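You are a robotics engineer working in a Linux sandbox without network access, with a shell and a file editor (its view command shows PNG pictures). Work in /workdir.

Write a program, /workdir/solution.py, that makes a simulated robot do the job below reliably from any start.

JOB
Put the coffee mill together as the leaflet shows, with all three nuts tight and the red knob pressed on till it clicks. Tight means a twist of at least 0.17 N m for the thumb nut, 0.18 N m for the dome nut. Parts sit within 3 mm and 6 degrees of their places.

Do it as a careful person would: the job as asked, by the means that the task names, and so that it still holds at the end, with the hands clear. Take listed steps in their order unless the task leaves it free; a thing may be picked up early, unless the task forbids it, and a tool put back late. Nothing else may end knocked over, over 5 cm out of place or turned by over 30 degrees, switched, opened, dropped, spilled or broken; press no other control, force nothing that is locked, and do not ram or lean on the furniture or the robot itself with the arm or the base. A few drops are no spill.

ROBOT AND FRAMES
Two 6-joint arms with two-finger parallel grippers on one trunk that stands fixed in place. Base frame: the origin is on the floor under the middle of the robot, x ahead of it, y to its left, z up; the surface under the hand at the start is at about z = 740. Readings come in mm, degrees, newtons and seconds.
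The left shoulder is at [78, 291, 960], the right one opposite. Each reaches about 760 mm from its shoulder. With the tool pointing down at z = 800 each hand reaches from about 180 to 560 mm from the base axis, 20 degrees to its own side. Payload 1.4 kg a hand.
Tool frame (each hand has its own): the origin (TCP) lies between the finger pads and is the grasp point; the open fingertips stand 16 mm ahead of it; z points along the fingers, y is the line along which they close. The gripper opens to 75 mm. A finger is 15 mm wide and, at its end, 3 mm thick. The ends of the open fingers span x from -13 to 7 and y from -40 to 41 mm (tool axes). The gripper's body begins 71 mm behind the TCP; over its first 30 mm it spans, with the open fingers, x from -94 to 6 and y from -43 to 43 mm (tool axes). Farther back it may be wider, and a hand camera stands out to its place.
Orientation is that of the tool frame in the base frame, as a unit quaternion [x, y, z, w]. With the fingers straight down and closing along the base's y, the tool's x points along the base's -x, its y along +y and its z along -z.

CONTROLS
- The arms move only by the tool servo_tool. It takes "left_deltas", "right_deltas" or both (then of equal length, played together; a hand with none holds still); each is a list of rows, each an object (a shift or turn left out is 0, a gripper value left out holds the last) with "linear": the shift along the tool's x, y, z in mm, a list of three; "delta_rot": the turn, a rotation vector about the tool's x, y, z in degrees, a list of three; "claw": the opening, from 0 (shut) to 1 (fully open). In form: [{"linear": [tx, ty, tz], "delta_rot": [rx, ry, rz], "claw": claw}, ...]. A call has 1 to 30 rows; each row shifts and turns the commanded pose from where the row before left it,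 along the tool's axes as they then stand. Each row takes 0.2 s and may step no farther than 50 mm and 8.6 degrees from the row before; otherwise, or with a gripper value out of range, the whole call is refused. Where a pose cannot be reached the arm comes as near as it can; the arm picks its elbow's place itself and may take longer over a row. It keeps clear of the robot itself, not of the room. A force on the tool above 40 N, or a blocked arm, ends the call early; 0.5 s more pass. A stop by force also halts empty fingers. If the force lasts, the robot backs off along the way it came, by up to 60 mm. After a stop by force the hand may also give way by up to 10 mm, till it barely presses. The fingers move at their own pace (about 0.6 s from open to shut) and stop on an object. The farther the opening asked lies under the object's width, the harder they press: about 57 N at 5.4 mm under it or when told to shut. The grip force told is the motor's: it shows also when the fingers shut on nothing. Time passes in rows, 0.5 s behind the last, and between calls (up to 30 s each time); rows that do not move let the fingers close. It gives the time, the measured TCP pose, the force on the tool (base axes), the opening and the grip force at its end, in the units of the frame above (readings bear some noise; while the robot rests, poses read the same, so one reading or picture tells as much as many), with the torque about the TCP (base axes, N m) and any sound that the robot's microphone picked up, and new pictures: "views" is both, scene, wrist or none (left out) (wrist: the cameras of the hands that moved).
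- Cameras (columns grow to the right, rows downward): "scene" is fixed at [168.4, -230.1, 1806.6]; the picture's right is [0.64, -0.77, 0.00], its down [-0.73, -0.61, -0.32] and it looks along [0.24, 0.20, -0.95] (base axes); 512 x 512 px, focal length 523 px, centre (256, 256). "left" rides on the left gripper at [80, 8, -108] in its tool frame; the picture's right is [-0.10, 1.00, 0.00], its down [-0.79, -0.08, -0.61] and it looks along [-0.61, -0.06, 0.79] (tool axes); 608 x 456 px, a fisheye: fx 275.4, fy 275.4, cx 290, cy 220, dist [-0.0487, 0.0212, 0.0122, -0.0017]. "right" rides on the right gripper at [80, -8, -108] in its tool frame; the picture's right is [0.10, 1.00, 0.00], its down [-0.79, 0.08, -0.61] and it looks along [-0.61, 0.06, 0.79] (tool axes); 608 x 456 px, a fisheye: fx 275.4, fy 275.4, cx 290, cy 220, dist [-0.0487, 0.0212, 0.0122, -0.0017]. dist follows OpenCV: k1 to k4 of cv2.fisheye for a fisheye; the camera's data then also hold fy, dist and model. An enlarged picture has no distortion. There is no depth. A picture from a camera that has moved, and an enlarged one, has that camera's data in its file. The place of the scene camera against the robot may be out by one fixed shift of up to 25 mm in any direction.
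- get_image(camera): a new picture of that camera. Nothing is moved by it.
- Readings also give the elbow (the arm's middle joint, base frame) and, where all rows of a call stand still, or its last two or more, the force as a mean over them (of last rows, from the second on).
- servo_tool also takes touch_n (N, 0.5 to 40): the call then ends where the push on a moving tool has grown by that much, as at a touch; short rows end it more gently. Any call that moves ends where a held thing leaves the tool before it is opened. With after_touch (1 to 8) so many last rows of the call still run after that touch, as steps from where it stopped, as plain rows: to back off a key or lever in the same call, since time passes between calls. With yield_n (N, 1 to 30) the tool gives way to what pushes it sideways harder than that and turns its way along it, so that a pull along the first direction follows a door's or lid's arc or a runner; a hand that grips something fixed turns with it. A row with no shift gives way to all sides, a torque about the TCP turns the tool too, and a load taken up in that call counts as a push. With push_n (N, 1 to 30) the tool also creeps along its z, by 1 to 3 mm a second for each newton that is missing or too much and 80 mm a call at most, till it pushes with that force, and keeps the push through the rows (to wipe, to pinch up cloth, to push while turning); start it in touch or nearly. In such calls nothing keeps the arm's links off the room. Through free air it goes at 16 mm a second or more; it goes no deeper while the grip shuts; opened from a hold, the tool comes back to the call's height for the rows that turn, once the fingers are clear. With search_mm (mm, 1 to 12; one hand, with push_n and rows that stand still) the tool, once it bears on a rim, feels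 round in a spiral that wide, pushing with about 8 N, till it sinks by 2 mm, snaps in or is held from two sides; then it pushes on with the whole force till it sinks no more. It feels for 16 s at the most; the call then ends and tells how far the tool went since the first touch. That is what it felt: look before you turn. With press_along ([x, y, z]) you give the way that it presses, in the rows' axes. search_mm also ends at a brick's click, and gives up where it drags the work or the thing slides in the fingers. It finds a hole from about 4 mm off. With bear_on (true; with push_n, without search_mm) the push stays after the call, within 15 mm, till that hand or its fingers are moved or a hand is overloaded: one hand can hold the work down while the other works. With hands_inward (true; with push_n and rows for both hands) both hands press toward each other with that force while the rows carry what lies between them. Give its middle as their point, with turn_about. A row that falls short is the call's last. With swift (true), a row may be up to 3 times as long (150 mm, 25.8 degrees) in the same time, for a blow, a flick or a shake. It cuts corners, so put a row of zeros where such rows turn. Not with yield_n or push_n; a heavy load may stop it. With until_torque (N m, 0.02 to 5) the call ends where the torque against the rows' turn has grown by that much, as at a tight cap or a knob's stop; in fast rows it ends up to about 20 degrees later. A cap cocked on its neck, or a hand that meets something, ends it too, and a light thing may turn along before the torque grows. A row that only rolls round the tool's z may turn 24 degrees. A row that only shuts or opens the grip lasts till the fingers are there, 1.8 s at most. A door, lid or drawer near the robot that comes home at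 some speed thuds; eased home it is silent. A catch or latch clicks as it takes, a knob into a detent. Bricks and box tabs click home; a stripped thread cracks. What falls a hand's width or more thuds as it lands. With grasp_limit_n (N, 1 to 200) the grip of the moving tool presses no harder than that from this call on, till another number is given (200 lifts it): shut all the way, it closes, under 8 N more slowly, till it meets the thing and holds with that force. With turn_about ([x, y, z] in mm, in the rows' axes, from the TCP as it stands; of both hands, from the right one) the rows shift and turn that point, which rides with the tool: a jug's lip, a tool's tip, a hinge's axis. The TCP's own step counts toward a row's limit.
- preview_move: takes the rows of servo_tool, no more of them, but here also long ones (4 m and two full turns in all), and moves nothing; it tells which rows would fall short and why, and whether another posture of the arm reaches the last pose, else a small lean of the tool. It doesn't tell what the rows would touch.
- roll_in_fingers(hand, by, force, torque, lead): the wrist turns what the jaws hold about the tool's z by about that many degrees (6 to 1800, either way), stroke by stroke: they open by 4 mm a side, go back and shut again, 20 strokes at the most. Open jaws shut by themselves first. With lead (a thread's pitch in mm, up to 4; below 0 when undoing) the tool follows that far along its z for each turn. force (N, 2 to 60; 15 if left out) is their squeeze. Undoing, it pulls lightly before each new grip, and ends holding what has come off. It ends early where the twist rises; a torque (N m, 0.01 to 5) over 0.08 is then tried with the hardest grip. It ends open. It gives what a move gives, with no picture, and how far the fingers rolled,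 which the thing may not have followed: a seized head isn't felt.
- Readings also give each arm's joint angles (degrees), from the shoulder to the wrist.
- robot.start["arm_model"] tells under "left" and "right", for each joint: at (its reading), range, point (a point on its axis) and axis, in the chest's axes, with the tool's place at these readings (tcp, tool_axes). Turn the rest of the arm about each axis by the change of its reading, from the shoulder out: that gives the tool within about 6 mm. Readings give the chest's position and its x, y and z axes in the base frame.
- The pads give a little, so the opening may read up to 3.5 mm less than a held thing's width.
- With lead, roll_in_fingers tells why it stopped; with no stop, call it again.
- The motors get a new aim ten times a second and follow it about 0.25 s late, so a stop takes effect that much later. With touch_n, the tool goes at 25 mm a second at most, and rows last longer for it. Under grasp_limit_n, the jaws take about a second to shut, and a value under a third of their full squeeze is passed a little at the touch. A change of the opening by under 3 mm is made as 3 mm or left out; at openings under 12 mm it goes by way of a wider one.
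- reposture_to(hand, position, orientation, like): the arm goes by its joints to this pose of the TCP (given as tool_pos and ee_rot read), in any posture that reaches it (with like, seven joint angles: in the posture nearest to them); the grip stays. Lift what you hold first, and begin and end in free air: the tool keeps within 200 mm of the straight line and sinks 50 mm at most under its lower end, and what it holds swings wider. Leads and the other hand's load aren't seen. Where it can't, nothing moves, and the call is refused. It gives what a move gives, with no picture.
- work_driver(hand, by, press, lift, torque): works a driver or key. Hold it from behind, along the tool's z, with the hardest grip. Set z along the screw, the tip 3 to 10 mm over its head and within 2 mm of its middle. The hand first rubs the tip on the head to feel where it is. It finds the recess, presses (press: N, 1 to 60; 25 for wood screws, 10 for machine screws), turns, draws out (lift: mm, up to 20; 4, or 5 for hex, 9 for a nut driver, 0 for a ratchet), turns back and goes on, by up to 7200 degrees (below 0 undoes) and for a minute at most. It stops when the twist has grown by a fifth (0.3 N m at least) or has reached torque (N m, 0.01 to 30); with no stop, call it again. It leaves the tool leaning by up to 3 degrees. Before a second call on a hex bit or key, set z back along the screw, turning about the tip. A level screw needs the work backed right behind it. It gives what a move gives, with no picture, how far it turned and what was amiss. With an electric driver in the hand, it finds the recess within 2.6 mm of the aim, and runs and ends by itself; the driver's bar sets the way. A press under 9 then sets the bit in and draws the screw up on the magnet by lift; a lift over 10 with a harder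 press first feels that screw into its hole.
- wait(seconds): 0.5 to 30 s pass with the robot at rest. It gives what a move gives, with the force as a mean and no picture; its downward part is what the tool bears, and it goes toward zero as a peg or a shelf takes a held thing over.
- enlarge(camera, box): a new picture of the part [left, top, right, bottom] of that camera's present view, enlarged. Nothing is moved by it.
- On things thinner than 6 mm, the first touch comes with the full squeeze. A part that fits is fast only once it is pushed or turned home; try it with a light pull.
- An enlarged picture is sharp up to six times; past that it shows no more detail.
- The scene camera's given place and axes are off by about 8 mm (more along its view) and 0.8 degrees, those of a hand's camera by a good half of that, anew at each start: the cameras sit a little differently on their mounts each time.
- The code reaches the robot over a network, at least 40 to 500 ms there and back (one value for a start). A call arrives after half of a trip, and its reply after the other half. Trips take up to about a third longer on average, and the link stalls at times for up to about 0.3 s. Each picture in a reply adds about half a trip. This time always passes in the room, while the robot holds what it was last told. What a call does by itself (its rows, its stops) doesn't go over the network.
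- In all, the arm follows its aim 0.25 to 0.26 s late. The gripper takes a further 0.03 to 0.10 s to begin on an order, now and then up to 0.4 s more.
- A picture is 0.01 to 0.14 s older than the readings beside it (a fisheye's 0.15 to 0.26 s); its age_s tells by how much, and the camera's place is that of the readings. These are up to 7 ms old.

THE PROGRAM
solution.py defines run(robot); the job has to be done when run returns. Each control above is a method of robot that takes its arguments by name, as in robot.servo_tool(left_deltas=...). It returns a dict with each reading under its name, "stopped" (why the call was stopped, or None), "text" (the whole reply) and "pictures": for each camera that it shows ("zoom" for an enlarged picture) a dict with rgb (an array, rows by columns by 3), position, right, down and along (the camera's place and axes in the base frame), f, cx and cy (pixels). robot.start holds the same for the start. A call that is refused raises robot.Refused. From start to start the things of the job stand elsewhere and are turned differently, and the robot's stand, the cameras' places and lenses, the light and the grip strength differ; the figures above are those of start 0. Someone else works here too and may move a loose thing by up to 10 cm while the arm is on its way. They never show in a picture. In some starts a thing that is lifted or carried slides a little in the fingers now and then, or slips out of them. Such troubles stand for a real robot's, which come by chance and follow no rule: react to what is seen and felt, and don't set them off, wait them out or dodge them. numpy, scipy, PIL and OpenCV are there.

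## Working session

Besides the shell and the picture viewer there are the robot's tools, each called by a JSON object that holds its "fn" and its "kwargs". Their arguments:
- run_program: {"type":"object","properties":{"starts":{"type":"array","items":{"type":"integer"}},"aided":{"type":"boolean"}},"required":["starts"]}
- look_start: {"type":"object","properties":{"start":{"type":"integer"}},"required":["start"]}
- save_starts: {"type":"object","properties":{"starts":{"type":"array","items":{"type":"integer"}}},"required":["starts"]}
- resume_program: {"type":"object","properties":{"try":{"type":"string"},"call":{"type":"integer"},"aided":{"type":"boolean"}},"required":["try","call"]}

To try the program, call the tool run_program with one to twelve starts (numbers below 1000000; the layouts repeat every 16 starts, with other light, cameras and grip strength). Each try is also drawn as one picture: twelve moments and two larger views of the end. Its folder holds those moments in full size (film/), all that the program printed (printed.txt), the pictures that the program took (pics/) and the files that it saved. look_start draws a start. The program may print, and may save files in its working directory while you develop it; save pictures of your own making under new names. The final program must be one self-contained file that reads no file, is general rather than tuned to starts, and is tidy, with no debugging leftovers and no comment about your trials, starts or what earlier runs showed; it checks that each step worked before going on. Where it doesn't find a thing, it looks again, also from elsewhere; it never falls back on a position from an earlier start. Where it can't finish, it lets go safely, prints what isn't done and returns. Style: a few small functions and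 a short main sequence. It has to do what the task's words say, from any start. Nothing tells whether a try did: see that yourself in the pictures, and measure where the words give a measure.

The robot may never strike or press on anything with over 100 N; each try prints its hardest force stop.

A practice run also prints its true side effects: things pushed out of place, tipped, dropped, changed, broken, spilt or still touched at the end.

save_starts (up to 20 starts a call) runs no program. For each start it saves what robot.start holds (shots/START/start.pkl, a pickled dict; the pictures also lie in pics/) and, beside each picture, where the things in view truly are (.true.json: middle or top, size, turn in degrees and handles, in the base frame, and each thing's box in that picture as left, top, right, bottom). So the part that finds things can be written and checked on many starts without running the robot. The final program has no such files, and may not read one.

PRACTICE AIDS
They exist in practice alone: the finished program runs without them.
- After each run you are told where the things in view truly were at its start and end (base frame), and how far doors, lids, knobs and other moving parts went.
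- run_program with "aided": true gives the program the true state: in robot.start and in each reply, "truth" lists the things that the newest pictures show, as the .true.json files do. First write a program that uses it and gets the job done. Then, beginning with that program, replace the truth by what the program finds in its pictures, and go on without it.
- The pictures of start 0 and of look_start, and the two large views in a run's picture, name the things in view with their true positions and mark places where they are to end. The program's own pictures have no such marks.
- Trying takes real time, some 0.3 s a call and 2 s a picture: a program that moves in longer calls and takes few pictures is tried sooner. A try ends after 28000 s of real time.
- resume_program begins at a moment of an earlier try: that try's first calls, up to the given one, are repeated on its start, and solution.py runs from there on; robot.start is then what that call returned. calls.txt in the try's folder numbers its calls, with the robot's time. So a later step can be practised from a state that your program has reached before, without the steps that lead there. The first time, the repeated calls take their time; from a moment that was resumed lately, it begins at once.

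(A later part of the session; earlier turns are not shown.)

View /workdir/dev/m.png

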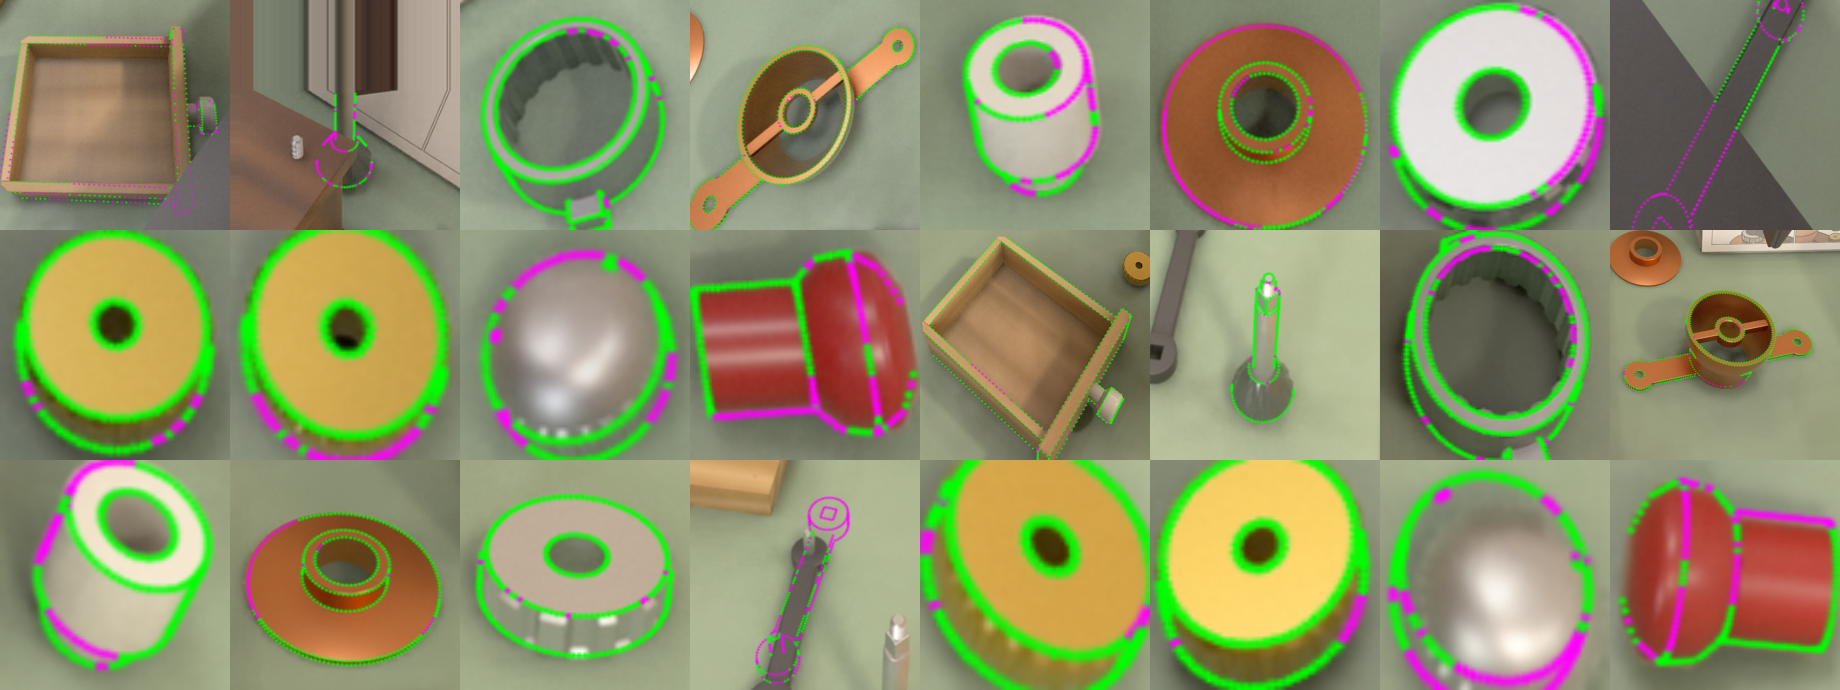

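```bash
cd /workdir; wc -l src/*.py dev/*.py; cat src/a_geometry.py
```

```text
   146 src/a_geometry.py
   231 src/b_vision.py
    84 src/c_parts.py
   166 src/d_arm.py
    55 src/e_calibration.py
    95 src/f_survey.py
   115 src/g_bench.py
    37 dev/armerr.py
     4 dev/build.py
    26 dev/calfit.py
    34 dev/casefit.py
    35 dev/dev.py
    23 dev/dimfit.py
    19 dev/kin.py
    24 dev/lay.py
    17 dev/leaf.py
    97 dev/lib0.py
    14 dev/m.py
   904 dev/mill.py
    77 dev/parts0.py
    11 dev/rect.py
    12 dev/sh.py
    24 dev/sheet.py
    27 dev/side.py
    20 dev/t.py
    27 dev/t2.py
   123 dev/vis0.py
  2447 total
"""Puts the coffee mill together in the order of its leaflet.

Parts are found by fitting their outlines to the hand cameras' pictures. Sightings of the case
calibrate the arms, and every step is looked at before the next one begins. Units: mm, degrees, N.
"""
import cv2
import numpy as np
from scipy.optimize import linear_sum_assignment
from scipy.spatial import ConvexHull
from scipy.spatial.transform import Rotation

MAT = 740.0
inv, norm = np.linalg.inv, np.linalg.norm


class Failed(Exception):
    """A step did not work."""


# ---------------------------------------------------------------- geometry

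def unit(v):
    return v / (norm(v, axis=-1, keepdims=True) + 1e-12)


def frame(place=(0, 0, 0), turn=(0, 0, 0)):
    """A pose from a position and a rotation vector."""
    pose = np.eye(4)
    pose[:3, :3] = cv2.Rodrigues(np.radians(np.array(turn, float)))[0]
    pose[:3, 3] = place
    return pose


def shift(x=0, y=0, z=0):
    return frame((x, y, z))


def turn(x=0, y=0, z=0):
    return frame(turn=(x, y, z))


def twist(six):
    return frame(six[:3], six[3:])


def untwist(pose):
    return np.r_[pose[:3, 3], Rotation.from_matrix(pose[:3, :3]).as_rotvec(degrees=True)]


def apply(pose, points):
    return np.asarray(points, float) @ pose[:3, :3].T + pose[:3, 3]


def between(a, b, share):
    step = untwist(inv(a) @ b)
    return a @ twist(step * share)


def wrap(angle, period=360):
    return (angle + period / 2) % period - period / 2


def heading(vector):
    return np.degrees(np.arctan2(vector[1], vector[0]))


def lean(pose):
    """The angle between a pose's z and the vertical."""
    return np.degrees(np.arccos(np.clip(pose[2, 2], -1, 1)))


def on_mat(x, y, yaw=0):
    return frame((x, y, MAT), (0, 0, yaw))


def pointing(place, yaw, tilt):
    """A tool pose, fingers down but leaning by tilt toward the heading yaw."""
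    return frame(place, (0, 0, yaw)) @ turn(y=180 - tilt)


def slopes(function, at, step=1e-3):
    """The Jacobian of a function by differences."""
    value = function(at)
    return np.stack([(function(at + step * d) - value) / step for d in np.eye(len(at))], -1)


# ---------------------------------------------------------------- kinematics

SIDES = {"left": 1, "right": -1}
RANGES = np.array([[-148, 148], [-88, 118], [20, 175], [-88, 88], [-88, 88], [-118, 118]], float)
AXES = (2, 1, 1, 1, 0, 2)
LINKS = ([0, 0, 0], [20, 0, 0], [0, 0, 264], [245, 0, 60], [0, 0, -74], [0, 0, 0])
ZEROS = (0, 0, -90, -90, 0, 0)
FLANGE = frame((-44, 0, -166.3), (0, 180, 0))
MASSES = ((1, [0, 0, 132], 1.2), (2, [120, 0, 50], 1.0), (3, [20, 0, -40], 0.45), (4, [0, 0, -10], 0.4),
          (5, [0, 0, -70], 0.7))


def shoulder(side):
    return np.array([60.0, 300.0 * SIDES[side], 960.0])


def chain(side, joints):
    """The frames of the six joints and of the tool."""
    frames = [frame(shoulder(side))]
    for link, axis, zero, angle in zip(LINKS, AXES, ZEROS, joints):
        frames.append(frames[-1] @ frame(link, np.eye(3)[axis] * (angle + zero)))
    return np.array(frames[1:] + [frames[-1] @ FLANGE])


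def forward(side, joints):
    return chain(side, joints)[-1]


def inverse(side, pose):
    """The joint angles for a tool pose; not-a-number where it is too far."""
    wrist = pose @ inv(FLANGE)
    swing = heading(wrist[:3, 3] - shoulder(side))
    wrist = turn(z=-swing) @ frame(-shoulder(side)) @ wrist
    pitch, bend, roll = Rotation.from_matrix(wrist[:3, :3]).as_euler("YXZ", degrees=True)
    x, _, z = wrist[:3, 3] - apply(turn(y=pitch), LINKS[4]) - LINKS[1]
    upper, fore = norm(LINKS[2]), norm(LINKS[3])
    cosine = (x * x + z * z - upper ** 2 - fore ** 2) / (2 * upper * fore)
    if abs(cosine) > 1:
        return np.full(6, np.nan)
    knee = np.arccos(cosine)
    lift = heading([z, x]) - heading([upper + fore * cosine, fore * np.sin(knee)])
    elbow = np.degrees(knee) + heading(LINKS[3][::2])
    return np.array([swing, lift, elbow, pitch + 180 - lift - elbow, bend, roll])


def leeway(joints):
    """How far the joints are from their limits."""
    return np.nan_to_num(np.minimum(joints - RANGES[:, 0], RANGES[:, 1] - joints).min(), nan=-99)


def torques(frames, place, force, moment=(0, 0, 0)):
    """The joint torques (N m) of a force at a place and a moment."""
    axes = frames[np.arange(6), :3, AXES]
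    return ((np.cross(place - frames[:6, :3, 3], force) / 1000 + moment) * axes).sum(1)


def own_weight(side, joints):
    frames = chain(side, joints)
    return sum(torques(frames, apply(frames[link], at), [0, 0, -9.81 * mass]) * (np.arange(6) <= link)
               for link, at, mass in MASSES)
```

```bash
cd /workdir; cat src/b_vision.py src/c_parts.py
```

```text
# ---------------------------------------------------------------- shapes and pictures

class Shape:
    """A body as convex solids, with the edges that show on it and points on its skin."""

    def __init__(self, step=1.5):
        self.step, self.solids, self.cones = step, [], []
        self.points, self.ways, self.skin = np.zeros((3, 0, 3))

    def solid(self, corners):
        corners = np.array(corners, float)
        hull = ConvexHull(corners)
        self.solids.append(np.unique(hull.equations.round(5), axis=0))
        shares = np.array([(i, j, 12 - i - j) for i in range(13) for j in range(13 - i)]) / 12
        skin = np.vstack([corners, (shares @ corners[hull.simplices]).reshape(-1, 3)])
        self.skin = np.r_[self.skin, skin[np.unique(np.round(skin / 7), axis=0, return_index=True)[1]]]
        return self

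    def edge(self, points, ways):
        self.points, self.ways = np.r_[self.points, points], np.r_[self.ways, ways]
        return self

    def marks(self, length):
        count = int(length / self.step) + 1
        return (np.arange(count)[:, None] + 0.5) / count

    def line(self, *corners):
        for a, b in zip(np.array(corners[:-1], float), np.array(corners[1:], float)):
            shares = self.marks(norm(b - a))
            self.edge(a + shares * (b - a), 0 * shares + unit(b - a))
        return self

    def ring(self, radius, z, x=0, arc=(0, 360)):
        first, span = np.radians([arc[0], arc[1] - arc[0]])
        a = first + span * self.marks(max(radius, 2 * self.step) * span)
        return self.edge(np.c_[x + radius * np.cos(a), radius * np.sin(a), z + 0 * a],
                         np.c_[-np.sin(a), np.cos(a), 0 * a])

    def square(self, xs, ys, z):
        return self.line(*[(xs[i], ys[j], z) for i, j in ((0, 0), (1, 0), (1, 1), (0, 1), (0, 0))])

    def block(self, xs, ys, zs):
        return self.solid([(x, y, z) for x in xs for y in ys for z in zs])

    def box(self, xs, ys, zs):
        for x, y in ((x, y) for x in xs for y in ys):
            self.line((x, y, zs[0]), (x, y, zs[1]))
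        return self.block(xs, ys, zs).square(xs, ys, zs[0]).square(xs, ys, zs[1])

    def turned(self, *profile, x=0, outline=True):
        """A round solid from (radius, z) pairs."""
        for (r0, z0), (r1, z1) in zip(profile, profile[1:] if outline else ()):
            self.cones.append((np.array([x, 0., z0]), np.array([x, 0., z1]), r0, r1))
        return self.solid([(x + r * np.cos(a), r * np.sin(a), z)
                           for r, z in profile for a in np.radians(range(0, 360, 15))])

    def add(self, other, pose=np.eye(4)):
        self.solids += other.placed(pose)
        self.cones += [(apply(pose, a), apply(pose, b), *radii) for a, b, *radii in other.cones]
        self.skin = np.r_[self.skin, apply(pose, other.skin)]
        return self.edge(apply(pose, other.points), other.ways @ pose[:3, :3].T)

    def placed(self, pose):
        back = inv(pose)
        return [planes @ back for planes in self.solids]

    def middle(self):
        return (self.skin.min(0) + self.skin.max(0)) / 2

    def radius(self):
        return norm(self.skin - self.middle(), axis=1).max()

    def outline(self, eye):
        """The edges and the silhouette lines of the round solids, as seen from eye."""
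        points, ways = [self.points], [self.ways]
        for a, b, r0, r1 in self.cones:
            axis, shares = unit(b - a), self.marks(norm(b - a))
            height = (eye - a) @ axis
            out = eye - a - height * axis
            cosine = (r0 + (r1 - r0) * height / norm(b - a)) / norm(out)
            for sine in np.sqrt(1 - cosine ** 2) * np.array([1, -1]) if abs(cosine) < 1 else ():
                side = cosine * unit(out) + sine * np.cross(axis, unit(out))
                low, high = a + r0 * side, b + r1 * side
                points.append(low + shares * (high - low))
                ways.append(0 * shares + unit(high - low))
        return np.vstack(points), np.vstack(ways)


def hidden(points, eye, solids):
    """Which points lie behind one of the solids."""
    behind = np.zeros(len(points), bool)
    for planes in solids:
        rate = (eye - points) @ planes[:, :3].T
        share = (-0.06 - points @ planes[:, :3].T - planes[:, 3]) / np.where(abs(rate) < 1e-9, 1e-9, rate)
        behind |= np.where(rate < 0, share, 0).max(1).clip(0) < np.where(rate >= 0, share, 1).min(1)
    return behind


def gap(points, solids):
    """Roughly the least distance from the points to the solids; below 0 inside."""
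    return min([(points @ planes[:, :3].T + planes[:, 3]).max(1).min(initial=999) for planes in solids] + [999])


class View:
    """A picture with its camera's pose and the solids that stand in its way."""

    def __init__(self, picture, camera, screens=()):
        self.rgb, self.camera, self.screens = picture["rgb"], camera, list(screens)
        self.f, self.dist = picture["f"], picture.get("dist")
        self.centre = np.array([picture["cx"], picture["cy"]]) - 0.5
        self.image = cv2.GaussianBlur(np.log(self.rgb.astype(np.float32) + 20), (0, 0), 1.0)
        self.grains = {}

    def bend(self, angle):
        return 1 + angle ** 2 * np.polyval(self.dist[::-1], angle ** 2)

    def project(self, points):
        local = apply(inv(self.camera), points)
        if self.dist is None:
            return local[..., :2] / local[..., 2:].clip(1e-3) * self.f + self.centre
        angle = np.arctan2(norm(local[..., :2], axis=-1, keepdims=True), local[..., 2:])
        return unit(local[..., :2]) * angle * self.bend(angle) * self.f + self.centre

    def ray(self, pixels):
        flat = (np.asarray(pixels, float) - self.centre) / self.f
        size = norm(flat, axis=-1, keepdims=True)
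        angle = np.arctan(size)
        for _ in range(0 if self.dist is None else 8):
            angle = size / self.bend(angle)
        return np.concatenate([unit(flat) * np.sin(angle), np.cos(angle)], -1) @ self.camera[:3, :3].T

    def inside(self, pixels, border=4):
        return ((pixels > border) & (pixels < np.array(self.rgb.shape[1::-1]) - border - 1)).all(-1)

    def colours(self, points):
        """The logarithms of the colours at those of the points that are in the picture."""
        pixels = self.project(points)
        return self.image[tuple(pixels[self.inside(pixels)].round().astype(int).T[::-1])]

    def edges(self, shape, pose, others=()):
        """The visible edge points of a shape, their pixels and their normals in the picture."""
        eye = self.camera[:3, 3]
        points, ways = shape.outline(apply(inv(pose), eye))
        places = apply(pose, points)
        pixels = self.project(places)
        runs = self.project(apply(pose, points + 0.1 * ways)) - pixels
        keep = np.flatnonzero(self.inside(pixels) & (norm(runs, axis=1) * norm(places - eye, axis=1) > 0.02 * self.f))
        keep = keep[~hidden(places[keep], eye, [*shape.placed(pose), *others, *self.screens])]
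        return points[keep], pixels[keep], unit(runs[keep]) @ [[0, 1], [-1, 0]]

    def match(self, pixels, normals, width):
        """How far along each normal the picture's nearest edge lies, and how clear it is."""
        reach = int(2 * width) + 3
        steps, profile = np.arange(-reach, reach + 1), 0
        for aside in (-2, 0, 2):
            spots = (pixels + aside * normals @ [[0, 1], [-1, 0]])[:, None] + steps[:, None] * normals[:, None]
            profile = profile + cv2.remap(self.image, spots.astype(np.float32), None, cv2.INTER_CUBIC,
                                          borderMode=cv2.BORDER_REPLICATE) / 3
        slope = norm(profile[:, 2:] - profile[:, :-2], axis=2) / 2
        a, b, c, steps = slope[:, :-2], slope[:, 1:-1], slope[:, 2:], steps[2:-2]
        peaks = (b >= a) & (b > c)
        best = (peaks * b.clip(0, 0.1) ** 0.7 * np.exp(-0.5 * (steps / width) ** 2)).argmax(1)
        a, b, c, peak = (table[np.arange(len(best)), best] for table in (a, b, c, peaks))
        return steps[best] + peak * 0.5 * (a - c) / np.minimum(a - 2 * b + c, -1e-6), peak * ((b - 0.008) / 0.03).clip(0, 1)

    def grain(self, scale):
        """The directions of the picture's edges at a coarser scale, as doubled angles."""
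        if scale not in self.grains:
            small = cv2.resize(self.image, None, fx=1 / scale, fy=1 / scale, interpolation=cv2.INTER_AREA)
            gx, gy = cv2.Sobel(small, -1, 1, 0) / 8, cv2.Sobel(small, -1, 0, 1) / 8
            xx, yy, xy = (gx * gx).sum(2), (gy * gy).sum(2), (gx * gy).sum(2)
            self.grains[scale] = cv2.GaussianBlur(np.dstack([xx - yy, 2 * xy]) / (xx + yy + 9e-4)[..., None], (0, 0), 0.8)
        return self.grains[scale]

    def sweep(self, shape, pose, reach, scale=3, others=()):
        """Slides the outline over the picture by up to reach mm; gives the best score and pose."""
        middle = apply(pose, shape.middle())
        sight = middle - self.camera[:3, 3]
        _, pixels, normals = self.edges(shape, pose, others)
        cells = int(self.f * reach / norm(sight) / scale) + 1
        size = 2 * cells + 1
        grain, votes = np.pad(self.grain(scale), ((cells, cells + 1),) * 2 + ((0, 0),)), np.zeros((size, size))
        for (x, y), (nx, ny) in zip(((pixels + 0.5) / scale).astype(int), normals.astype(np.float32)):
            votes += grain[y:y + size, x:x + size] @ np.array([nx * nx - ny * ny, 2 * nx * ny])
        slide = (np.array(np.unravel_index(votes.argmax(), votes.shape))[::-1] - cells) * scale
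        moved = frame(self.ray(self.project(middle) + slide) * norm(sight) - sight) @ pose
        return votes.max() / max(len(pixels), 30), moved


def within(shifts, turns, axes=np.eye(4)):
    """The information matrix of a pose that is known to so many mm and degrees along these axes."""
    both = np.kron(np.eye(2), axes[:3, :3])
    return both @ np.diag(np.r_[np.ones(3) * shifts, np.ones(3) * turns] ** -2.0) @ both.T


def fit(views, shape, pose, holds, widths=(6, 4, 3, 2, 1.5, 1.5), others=(), prior=None):
    """Draws a shape's edges onto those of the pictures.

    holds: how well the prior is known, about the shape's middle and in its axes.
    Gives the pose, the share of edges that were found and the information matrix.
    """
    middle, prior = frame(shape.middle()), pose if prior is None else prior
    for width in widths:
        rows, misses, weights = [], [], []
        for view in views:
            points, pixels, normals = view.edges(shape, pose, others)
            if len(points):
                miss, weight = view.match(pixels, normals, width)
                points = points - middle[:3, 3]
                rows.append(slopes(lambda x: (view.project(apply(pose @ middle @ twist(x), points)) * normals).sum(1),
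                                   np.zeros(6), 0.01))
                misses.append(miss)
                weights.append(weight)
        if not rows:
            return pose, 0.0, holds
        rows, miss, weight = np.vstack(rows), np.concatenate(misses), np.concatenate(weights)
        away, step = untwist(inv(prior @ middle) @ pose @ middle), np.zeros(6)
        for _ in range(6):
            trust = weight / (1 + ((miss - rows @ step) / (0.5 * width)) ** 2) ** 2 / (4 + width ** 2)
            information = rows.T @ (rows * trust[:, None]) + holds
            step = np.linalg.solve(information, rows.T @ (trust * miss) - holds @ away)
        pose = pose @ middle @ twist(step) @ inv(middle)
    found = weight * np.exp(-0.5 * ((miss - rows @ step) / 1.5) ** 2)
    return pose, found.sum() / max(len(found), 15), information


def seek(view, shape, guesses, reach, holds, others=(), tries=1, scale=3):
    """Sweeps each guess over the picture and fits the most promising ones."""
    swept = sorted((view.sweep(shape, guess, reach, scale, others) for guess in guesses), key=lambda s: -s[0])
    return max((fit([view], shape, pose, holds, (8, 6, 4, 3, 2, 1.5, 1.5), others) for _, pose in swept[:tries]),
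               key=lambda result: result[1])
# ---------------------------------------------------------------- the parts (origin: middle of the foot)

TOP = 100.0
FRONT = Shape(3).line((-44.2, -62, 12), (-44.2, -62, 54), (44.2, -62, 54), (44.2, -62, 12))
FRONT.add(Shape(3).square((-25, 25), (64.4, 80.7), 0), frame((0, -62.1, 0), (90, 0, 0)))


def case_shape():
    """The drawer's opening faces -y."""
    case = Shape(4).block((-70, 70), (-70, 70), (0, 11)).square((-70, 70), (-70, 70), 11)
    case.box((-62, 62), (-62, 62), (12, 88.5)).box((-66.8, 66.8), (-66.8, 66.8), (88.5, TOP)).add(FRONT)
    half = Shape(2).ring(39.8, TOP, arc=(0, 180)).ring(21.7, TOP, arc=(18, 162))
    half.line((22, -5.45, TOP), (26.8, -5.45, TOP), (26.8, 5.45, TOP), (22, 5.45, TOP))
    half.add(Shape(2).turned((2.45, TOP), (2.45, 111)), shift(48, 48))
    return case.add(half).add(half, turn(z=180))


def drawer_shape():
    """The origin lies on the back of the front panel; the box runs along +y."""
    drawer = Shape(3).box((-48, 48), (-7.6, 0), (0, 46)).block((-43.1, 43.1), (0, 103), (0, 40))
    for z in (0, 40):
        drawer.line((-43.1, 0, z), (-43.1, 99, z)).line((43.1, 0, z), (43.1, 99, z)).line((-38, 105.4, z), (38, 105.4, z))
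    drawer.line((-38.1, 0, 40), (-38.1, 100.3, 40), (38.1, 100.3, 40), (38.1, 0, 40))
    pull = Shape().turned((5, 0), (5, 9)).turned((9, 10.2), (9, 18.3)).ring(9, 10.2).ring(8, 19.3)
    return drawer.add(pull, frame((0, -7.6, 25), (90, 0, 0)))


def spindle_shape():
    spindle = Shape().turned((4, 0), (4, 10), outline=False).turned((15.3, 10.3), (15.3, 14.3), (7.3, 33))
    spindle.ring(15.3, 10.3).ring(7.3, 33).turned((5, 33), (5, 92.7)).ring(5, 92.7)
    return spindle.box((-3.4, 3.4), (-3.4, 3.4), (92.7, 103.7)).turned((3, 103.7), (3, 111.5), (2, 113)).ring(2, 113)


def ring_shape():
    ring = Shape(1).turned((20.5, 0.5), (20.5, 21.5)).ring(20.5, 0.3).ring(20.3, 22).ring(17.2, 22)
    return ring.box((20, 25.4), (-4.1, 4.1), (0, 9)).box((-25.4, -20), (-4.1, 4.1), (0, 9))


def hopper_shape():
    hopper = Shape(2).turned((24.8, 0), (24.8, 16.4)).turned((24.8, 16.4), (32.6, 34.7), (32.6, 42))
    hopper.ring(24.8, 3).ring(32.6, 46).ring(30, 46).ring(10.9, 42).ring(8, 42)
    ear = Shape(2).block((23, 60), (-8.9, 8.9), (0, 3)).turned((11.8, 0), (11.8, 3), x=67, outline=False).ring(3.4, 3, 67)
    for z in (0, 3):
        ear.ring(11.8, z, 67, (-125, 125)).line((24, 8.9, z), (58, 8.9, z)).line((24, -8.9, z), (58, -8.9, z))
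    return hopper.add(ear).add(ear, turn(z=180))


def crank_shape():
    crank = Shape().turned((10.8, 0), (10.8, 10.7)).ring(10.8, 0).ring(10.8, 10.7).square((-3.64, 3.64), (-3.64, 3.64), 10.7)
    crank.turned((9.85, 0), (9.85, 8), x=82).ring(9.85, 0, 82).ring(9.85, 8, 82)
    crank.turned((3, 8), (3, 24), x=82).ring(2, 25.5, 82).block((8, 74), (-5.8, 5.8), (0, 6.8))
    for y, z in ((y, z) for y in (-5.8, 5.8) for z in (0, 6.8)):
        crank.line((10, y, z), (72, y, z))
    return crank


def hand_shape(width):
    """The gripper in its tool frame; only the fingers have edges."""
    finger = Shape().solid([(x, width / 2 + y, z) for z, back, thick in ((16, -6, 2.5), (-7, -26, 7), (-30, -46, 15.5))
                            for x in (6.5, back) for y in (0, thick)])
    finger.solid([(x, width / 2 + y, z) for z, back, thick in ((-30, -46, 15.5), (-43, -62, 20), (-57, -95, 24))
                  for x in (6.5, back) for y in (0, thick)])
    for line in (((6.5, 2.8, 14.5), (6.5, 7.28, -10.44), (6.5, 15.41, -30)), ((-8.88, 0, 14), (-37.42, 1.22, -20)),
                 ((6.5, 0.6, 16), (6.5, 1.8, 16))):
        finger.line(*(np.array(line) + (0, width / 2, 0)))
    hand = Shape().add(finger).add(finger, np.diag([1., -1, 1, 1])).block((-95, 6.5), (-45, 45), (-100, -57))
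    return hand.block((-120, 0), (-45, 45), (-200, -100))


CAMERA_BODY = Shape().block((65, 103), (-28, 28), (-137, -100)).block((0, 65), (-15, 15), (-127, -112))
SHAPES = {
    "case": case_shape(), "drawer": drawer_shape(), "spindle": spindle_shape(), "ring burr": ring_shape(),
    "hopper": hopper_shape(), "crank": crank_shape(),
    "thumb nut": Shape(1).turned((6.9, 0), (6.9, 4.2)).turned((12, 4.2), (12, 13))
    .ring(6.9, 0).ring(12, 4.2).ring(11.5, 14).ring(2.8, 14),
    "bush": Shape(1).turned((7, 0), (7, 8.5)).turned((10, 8.5), (10, 27)).ring(7, 0).ring(10, 8.5).ring(10, 27).ring(5.2, 27),
    "lid": Shape().turned((33, 0), (33, 2), (14.6, 5.2), outline=False).turned((14.6, 5.2), (14.6, 13.5))
    .ring(33, 0).ring(33, 2).ring(14.6, 5.2).ring(14.6, 13.5).ring(10.75, 14),
    "collar": Shape(1).turned((16.4, 0.7), (16.4, 8.3)).ring(16.4, 0.7).ring(15.6, 9).ring(5.3, 9),
    "dome nut": Shape(1).turned((12.5, 0), (12.5, 9)).turned((11.5, 9), (10.5, 13), (7.5, 16), (3, 17.5))
    .ring(12.5, 0).ring(12.5, 9),
    "knob": Shape(1).turned((10, 0), (10, 18)).turned((10, 18), (13.3, 22), (14, 28), (11, 33), (5, 36))
    .ring(10, 0).ring(10, 18).ring(3, 0).ring(14, 28),
}
```

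```bash
cd /workdir; cat src/d_arm.py src/e_calibration.py
```

```text
# ---------------------------------------------------------------- one arm

# An arm's errors: joint offsets, give per N m, play, the place of its base and that of its camera.
USUAL_ERRORS = np.r_[np.zeros(6), 0, 0.055, 0.03, 0.28, 0.6, 0, 0.17, 0.06, 0.03, 0.03, 0.11, 0.07,
                     0, 0, -2, 0, -1.15, 0, np.zeros(6)]
ERROR_SPREAD = np.r_[0.8, 1, 1, 2, 2, 3, 0.001, 0.03, 0.06, 0.2, 0.3, 0.001, np.full(6, 0.035),
                     4, 4, 2, 0.35, 0.35, 0.1, 3, 3, 4, 0.35, 0.35, 0.35]
FRICTION = np.array([0.3, 1.15, 0.9, 0.85, 0.7, 0.6])
SUBSETS = [np.flatnonzero([n >> joint & 1 for joint in range(6)]) for n in range(1, 64)]
OPEN = 75.0


def camera_pose(picture):
    axes = np.array([picture["right"], picture["down"], picture["along"]]).T
    return frame(picture["position"], Rotation.from_matrix(axes).as_rotvec(degrees=True))


class Arm:
    """Moves a soft arm by its joints, against their friction, and tells where it truly is."""

    def __init__(self, robot, side):
        self.robot, self.side, self.errors = robot, side, USUAL_ERRORS.copy()
        self.joints = self.order = inverse(side, self.reading(robot.start))
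        self.flank, self.drag = np.zeros(6), np.array([-FRICTION, FRICTION])
        self.width, self.load, self.grip = OPEN, None, None
        self.lens = robot.start["pictures"][side]
        self.mount = inv(self.reading(robot.start)) @ camera_pose(self.lens)
        self.fingers = inv(self.mount)
        self.find_fingers()

    def find_fingers(self):
        """Measures where the fingers sit before the camera."""
        view, hand = View(self.lens, self.mount), hand_shape(OPEN)
        guesses = [frame(self.mount[:3, 2] * depth) for depth in range(-12, 13, 2)]
        pose, found, _ = seek(view, hand, guesses, 10, within(5, 0.3), tries=4, scale=1)
        if found > 0.5:
            self.fingers = inv(self.mount) @ pose

    def reading(self, reply):
        rotation = Rotation.from_quat(reply[self.side + "_ee_rot"])
        return frame(reply[self.side + "_tool_pos"], rotation.as_rotvec(degrees=True))

    def camera(self, joints=None, flank=None, errors=None):
        joints, flank = self.joints if joints is None else joints, self.flank if flank is None else flank
        offset, give, play, base, mount = (self.errors if errors is None else errors).reshape(5, 6)
        true = joints + offset + give * own_weight(self.side, joints) - play * flank
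        root = frame(shoulder(self.side))
        return root @ twist(base) @ inv(root) @ forward(self.side, true) @ self.mount @ twist(mount)

    def hand(self, joints=None, flank=None):
        return self.camera(joints, flank) @ self.fingers

    def solve(self, goal):
        """The joint readings at which the hand truly is at the goal."""
        aim = goal @ inv(self.hand()) @ forward(self.side, self.joints)
        for _ in range(3):
            joints = inverse(self.side, aim)
            if np.isnan(joints).any():
                break
            aim = aim @ inv(self.hand(joints, np.zeros(6))) @ goal
        return inverse(self.side, aim)

    def track(self, joints):
        play = USUAL_ERRORS[12:18]
        self.flank, self.joints = (self.flank + (joints - self.joints) / play).clip(-1, 1), joints

    def note(self, reply):
        self.track(inverse(self.side, self.reading(reply)))
        self.width, self.reply = reply[self.side + "_grip_width"], reply

    def send(self, orders, width=None, **options):
        """Plays commanded joint angles as rows."""
        rows = []
        for order in orders:
            first, whole = self.order, untwist(inv(forward(self.side, self.order)) @ forward(self.side, order))
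            count = int(max(norm(whole[:3]) / 45, norm(whole[3:]) / 8)) + 1
            for k in range(1, count + 1):
                last, self.order = self.order, first + (order - first) * k / count
                step = untwist(inv(forward(self.side, last)) @ forward(self.side, self.order))
                rows.append({"linear": step[:3].tolist(), "delta_rot": step[3:].tolist()})
        if width is not None:
            rows[0]["claw"] = float(np.clip(width / OPEN, 0, 1))
        for k in range(0, len(rows), 30):
            reply = self.robot.servo_tool(**{self.side + "_deltas": rows[k:k + 30]}, **options)
            self.note(reply)
            if reply["stopped"] or any("out of reach" in key for key in reply):
                self.order = self.joints
                raise Failed(f"the {self.side} arm was held up: {reply['stopped'] or 'out of reach'}")

    def follow(self, path, **options):
        """Leads the joints along a path, ahead of it by their friction."""
        orders, last, lead = [], self.joints, self.order - self.joints
        if min(leeway(joints) for joints in path) < 0:
            raise Failed(f"the {self.side} arm can't reach there")
        for joints in path:
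            lead = (lead + 8 * (joints - last)).clip(*self.drag * 0.9)
            orders.append(joints + lead)
            last = joints
        self.send(orders + orders[-1:], **options)

    def straight(self, goal, start=None, step=12):
        """The joint path of a straight line."""
        start = self.hand() if start is None else start
        way = untwist(inv(start) @ goal)
        count = int(max(norm(way[:3]) / step, norm(way[3:]) / 6)) + 1
        return [self.solve(between(start, goal, k / count)) for k in range(1, count + 1)]

    def nudge(self, goal, point=(0, 0, 0), weights=(1, 1, 0.5, 0.8, 0.8, 0.8)):
        """One pulse toward the goal, by the few joints that help most; point: what has to be exact."""
        point, now = frame(point), self.hand()

        def way(pose):
            return (untwist(pose @ inv(now)) * [0, 0, 0, 1, 1, 1]
                    + np.r_[(pose @ point - now @ point)[:3, 3], 0, 0, 0]) * weights

        rates, wanted = slopes(lambda joints: way(self.hand(joints)), self.joints), way(goal)
        options = []
        for subset in SUBSETS:
            step = np.zeros(6)
            step[subset] = np.linalg.lstsq(rates[:, subset], wanted, rcond=None)[0]
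            scatter = (0.09 * FRICTION ** 0.5 * (step != 0) + 0.15 * abs(step)) * norm(rates, axis=0)
            options.append((norm(wanted - rates @ step) ** 2 + norm(scatter) ** 2, tuple(step)))
        step, before = np.array(min(options)[1]), self.joints
        way_of, up = np.sign(step), (step > 0).astype(int)
        step += (way_of - self.flank) * abs(way_of) * self.errors[12:18]
        rest = self.drag.mean(0)
        pulse = before + step + np.where(way_of, 1.1 * self.drag[up, range(6)], rest)
        self.send([pulse, pulse, before + step + rest])
        short = (before + step - self.joints) * abs(way_of)
        stuck = way_of * (abs(self.joints - before) < 0.05)
        self.drag[up, range(6)] += (0.4 * short + 0.03 * stuck).clip(-0.2, 0.2)
        self.drag = self.drag.clip([-2.2 * FRICTION, 0.2 * FRICTION], [-0.2 * FRICTION, 2.2 * FRICTION])

    def settle(self, goal, tolerance=0.8):
        for _ in range(12):
            miss = untwist(inv(self.hand()) @ goal)
            if norm(miss[:3]) < tolerance and norm(miss[3:]) < max(tolerance, 0.6):
                break
            self.nudge(goal, weights=(1, 1, 1, 1, 1, 1))

    def rest(self):
        """Takes the lead off the joints, so that they stop creeping."""
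        self.send([self.joints + self.drag.mean(0)])

    def jaws(self, width, **options):
        self.send([self.joints + self.drag.mean(0)] * 3, width, **options)

    def look(self, place=None, radius=0):
        """A picture from the hand's camera: all of it, or enlarged to so many mm round a place."""
        camera = self.camera()
        if place is None:
            picture = self.robot.get_image(camera=self.side)["pictures"][self.side]
        else:
            middle = View(self.lens, camera).project(np.array(place, float)).clip(50, (558, 406))
            half = np.clip(self.lens["f"] * np.arctan2(radius, norm(place - camera[:3, 3])), 50, 170)
            box = np.r_[middle - half, middle + half].clip(0, (608, 456, 608, 456))
            picture = self.robot.enlarge(camera=self.side, box=[int(edge) for edge in box])["pictures"]["zoom"]
        view = View(picture, camera, hand_shape(self.width).placed(self.hand()))
        view.arm, view.joints, view.flank = self, self.joints, self.flank
        return view


def swing(start, goal, step=4.0):
    """The joint path that turns all joints evenly."""
    count = int(abs(goal - start).max() / step) + 1
    return [start + (goal - start) * k / count for k in range(1, count + 1)]
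# ---------------------------------------------------------------- calibration on the case

CASE = SHAPES["case"]
FREE = within(25, 6)


class Calibration:
    """A Kalman filter over both arms' errors and the case's place on the mat."""

    def __init__(self, arms, case):
        self.arms = arms
        self.state = np.r_[USUAL_ERRORS, USUAL_ERRORS, case[:2, 3], heading(case[:3, 0])]
        self.spread = np.diag(np.r_[ERROR_SPREAD, ERROR_SPREAD, 40, 40, 15] ** 2.0)
        self.publish()

    def publish(self):
        for k, arm in enumerate(self.arms):
            arm.errors = self.state[30 * k:30 * k + 30]
        self.case = on_mat(*self.state[60:])

    def case_moved(self, case):
        self.state[60:] = [*case[:2, 3], heading(case[:3, 0])]
        self.spread[60:], self.spread[:, 60:] = 0, 0
        self.spread[60:, 60:] = np.diag([40.0, 40, 15]) ** 2
        self.publish()

    def correct(self, view):
        """Puts an earlier picture's camera where it is now known to have been."""
        camera = view.arm.camera(view.joints, view.flank)
        view.screens, view.camera = [planes @ view.camera @ inv(camera) for planes in view.screens], camera

    def learn(self, view, case, information):
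        """Takes in a sighting of the case; gives where it is seen by the corrected camera."""
        middle, seen = frame(CASE.middle()), inv(view.camera) @ case
        used = np.r_[np.arange(30) + 30 * self.arms.index(view.arm), 60, 61, 62]

        def miss(x):
            camera = view.arm.camera(view.joints, view.flank, x[:30]) @ twist(x[33:])
            return untwist(inv(camera @ seen @ middle) @ on_mat(*x[30:33]) @ middle)

        state = self.state
        for _ in range(2):
            x = np.r_[state[used], np.zeros(6)]
            rates, rows = slopes(miss, x), np.zeros((6, 63))
            rows[:, used] = rates[:, :33]
            noise = inv(information) + rates[:, 33:] @ inv(within(0.5, 0.17)) @ rates[:, 33:].T
            surprise = miss(x) + rows @ (self.state - state)
            expected = rows @ self.spread @ rows.T + noise
            expected += noise * max(0, surprise @ inv(expected) @ surprise / 15 - 1)
            gain = self.spread @ rows.T @ inv(expected)
            state = self.state - gain @ surprise
        self.state, self.spread = state, self.spread - gain @ rows @ self.spread
        self.publish()
        self.correct(view)
        return view.camera @ seen
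```

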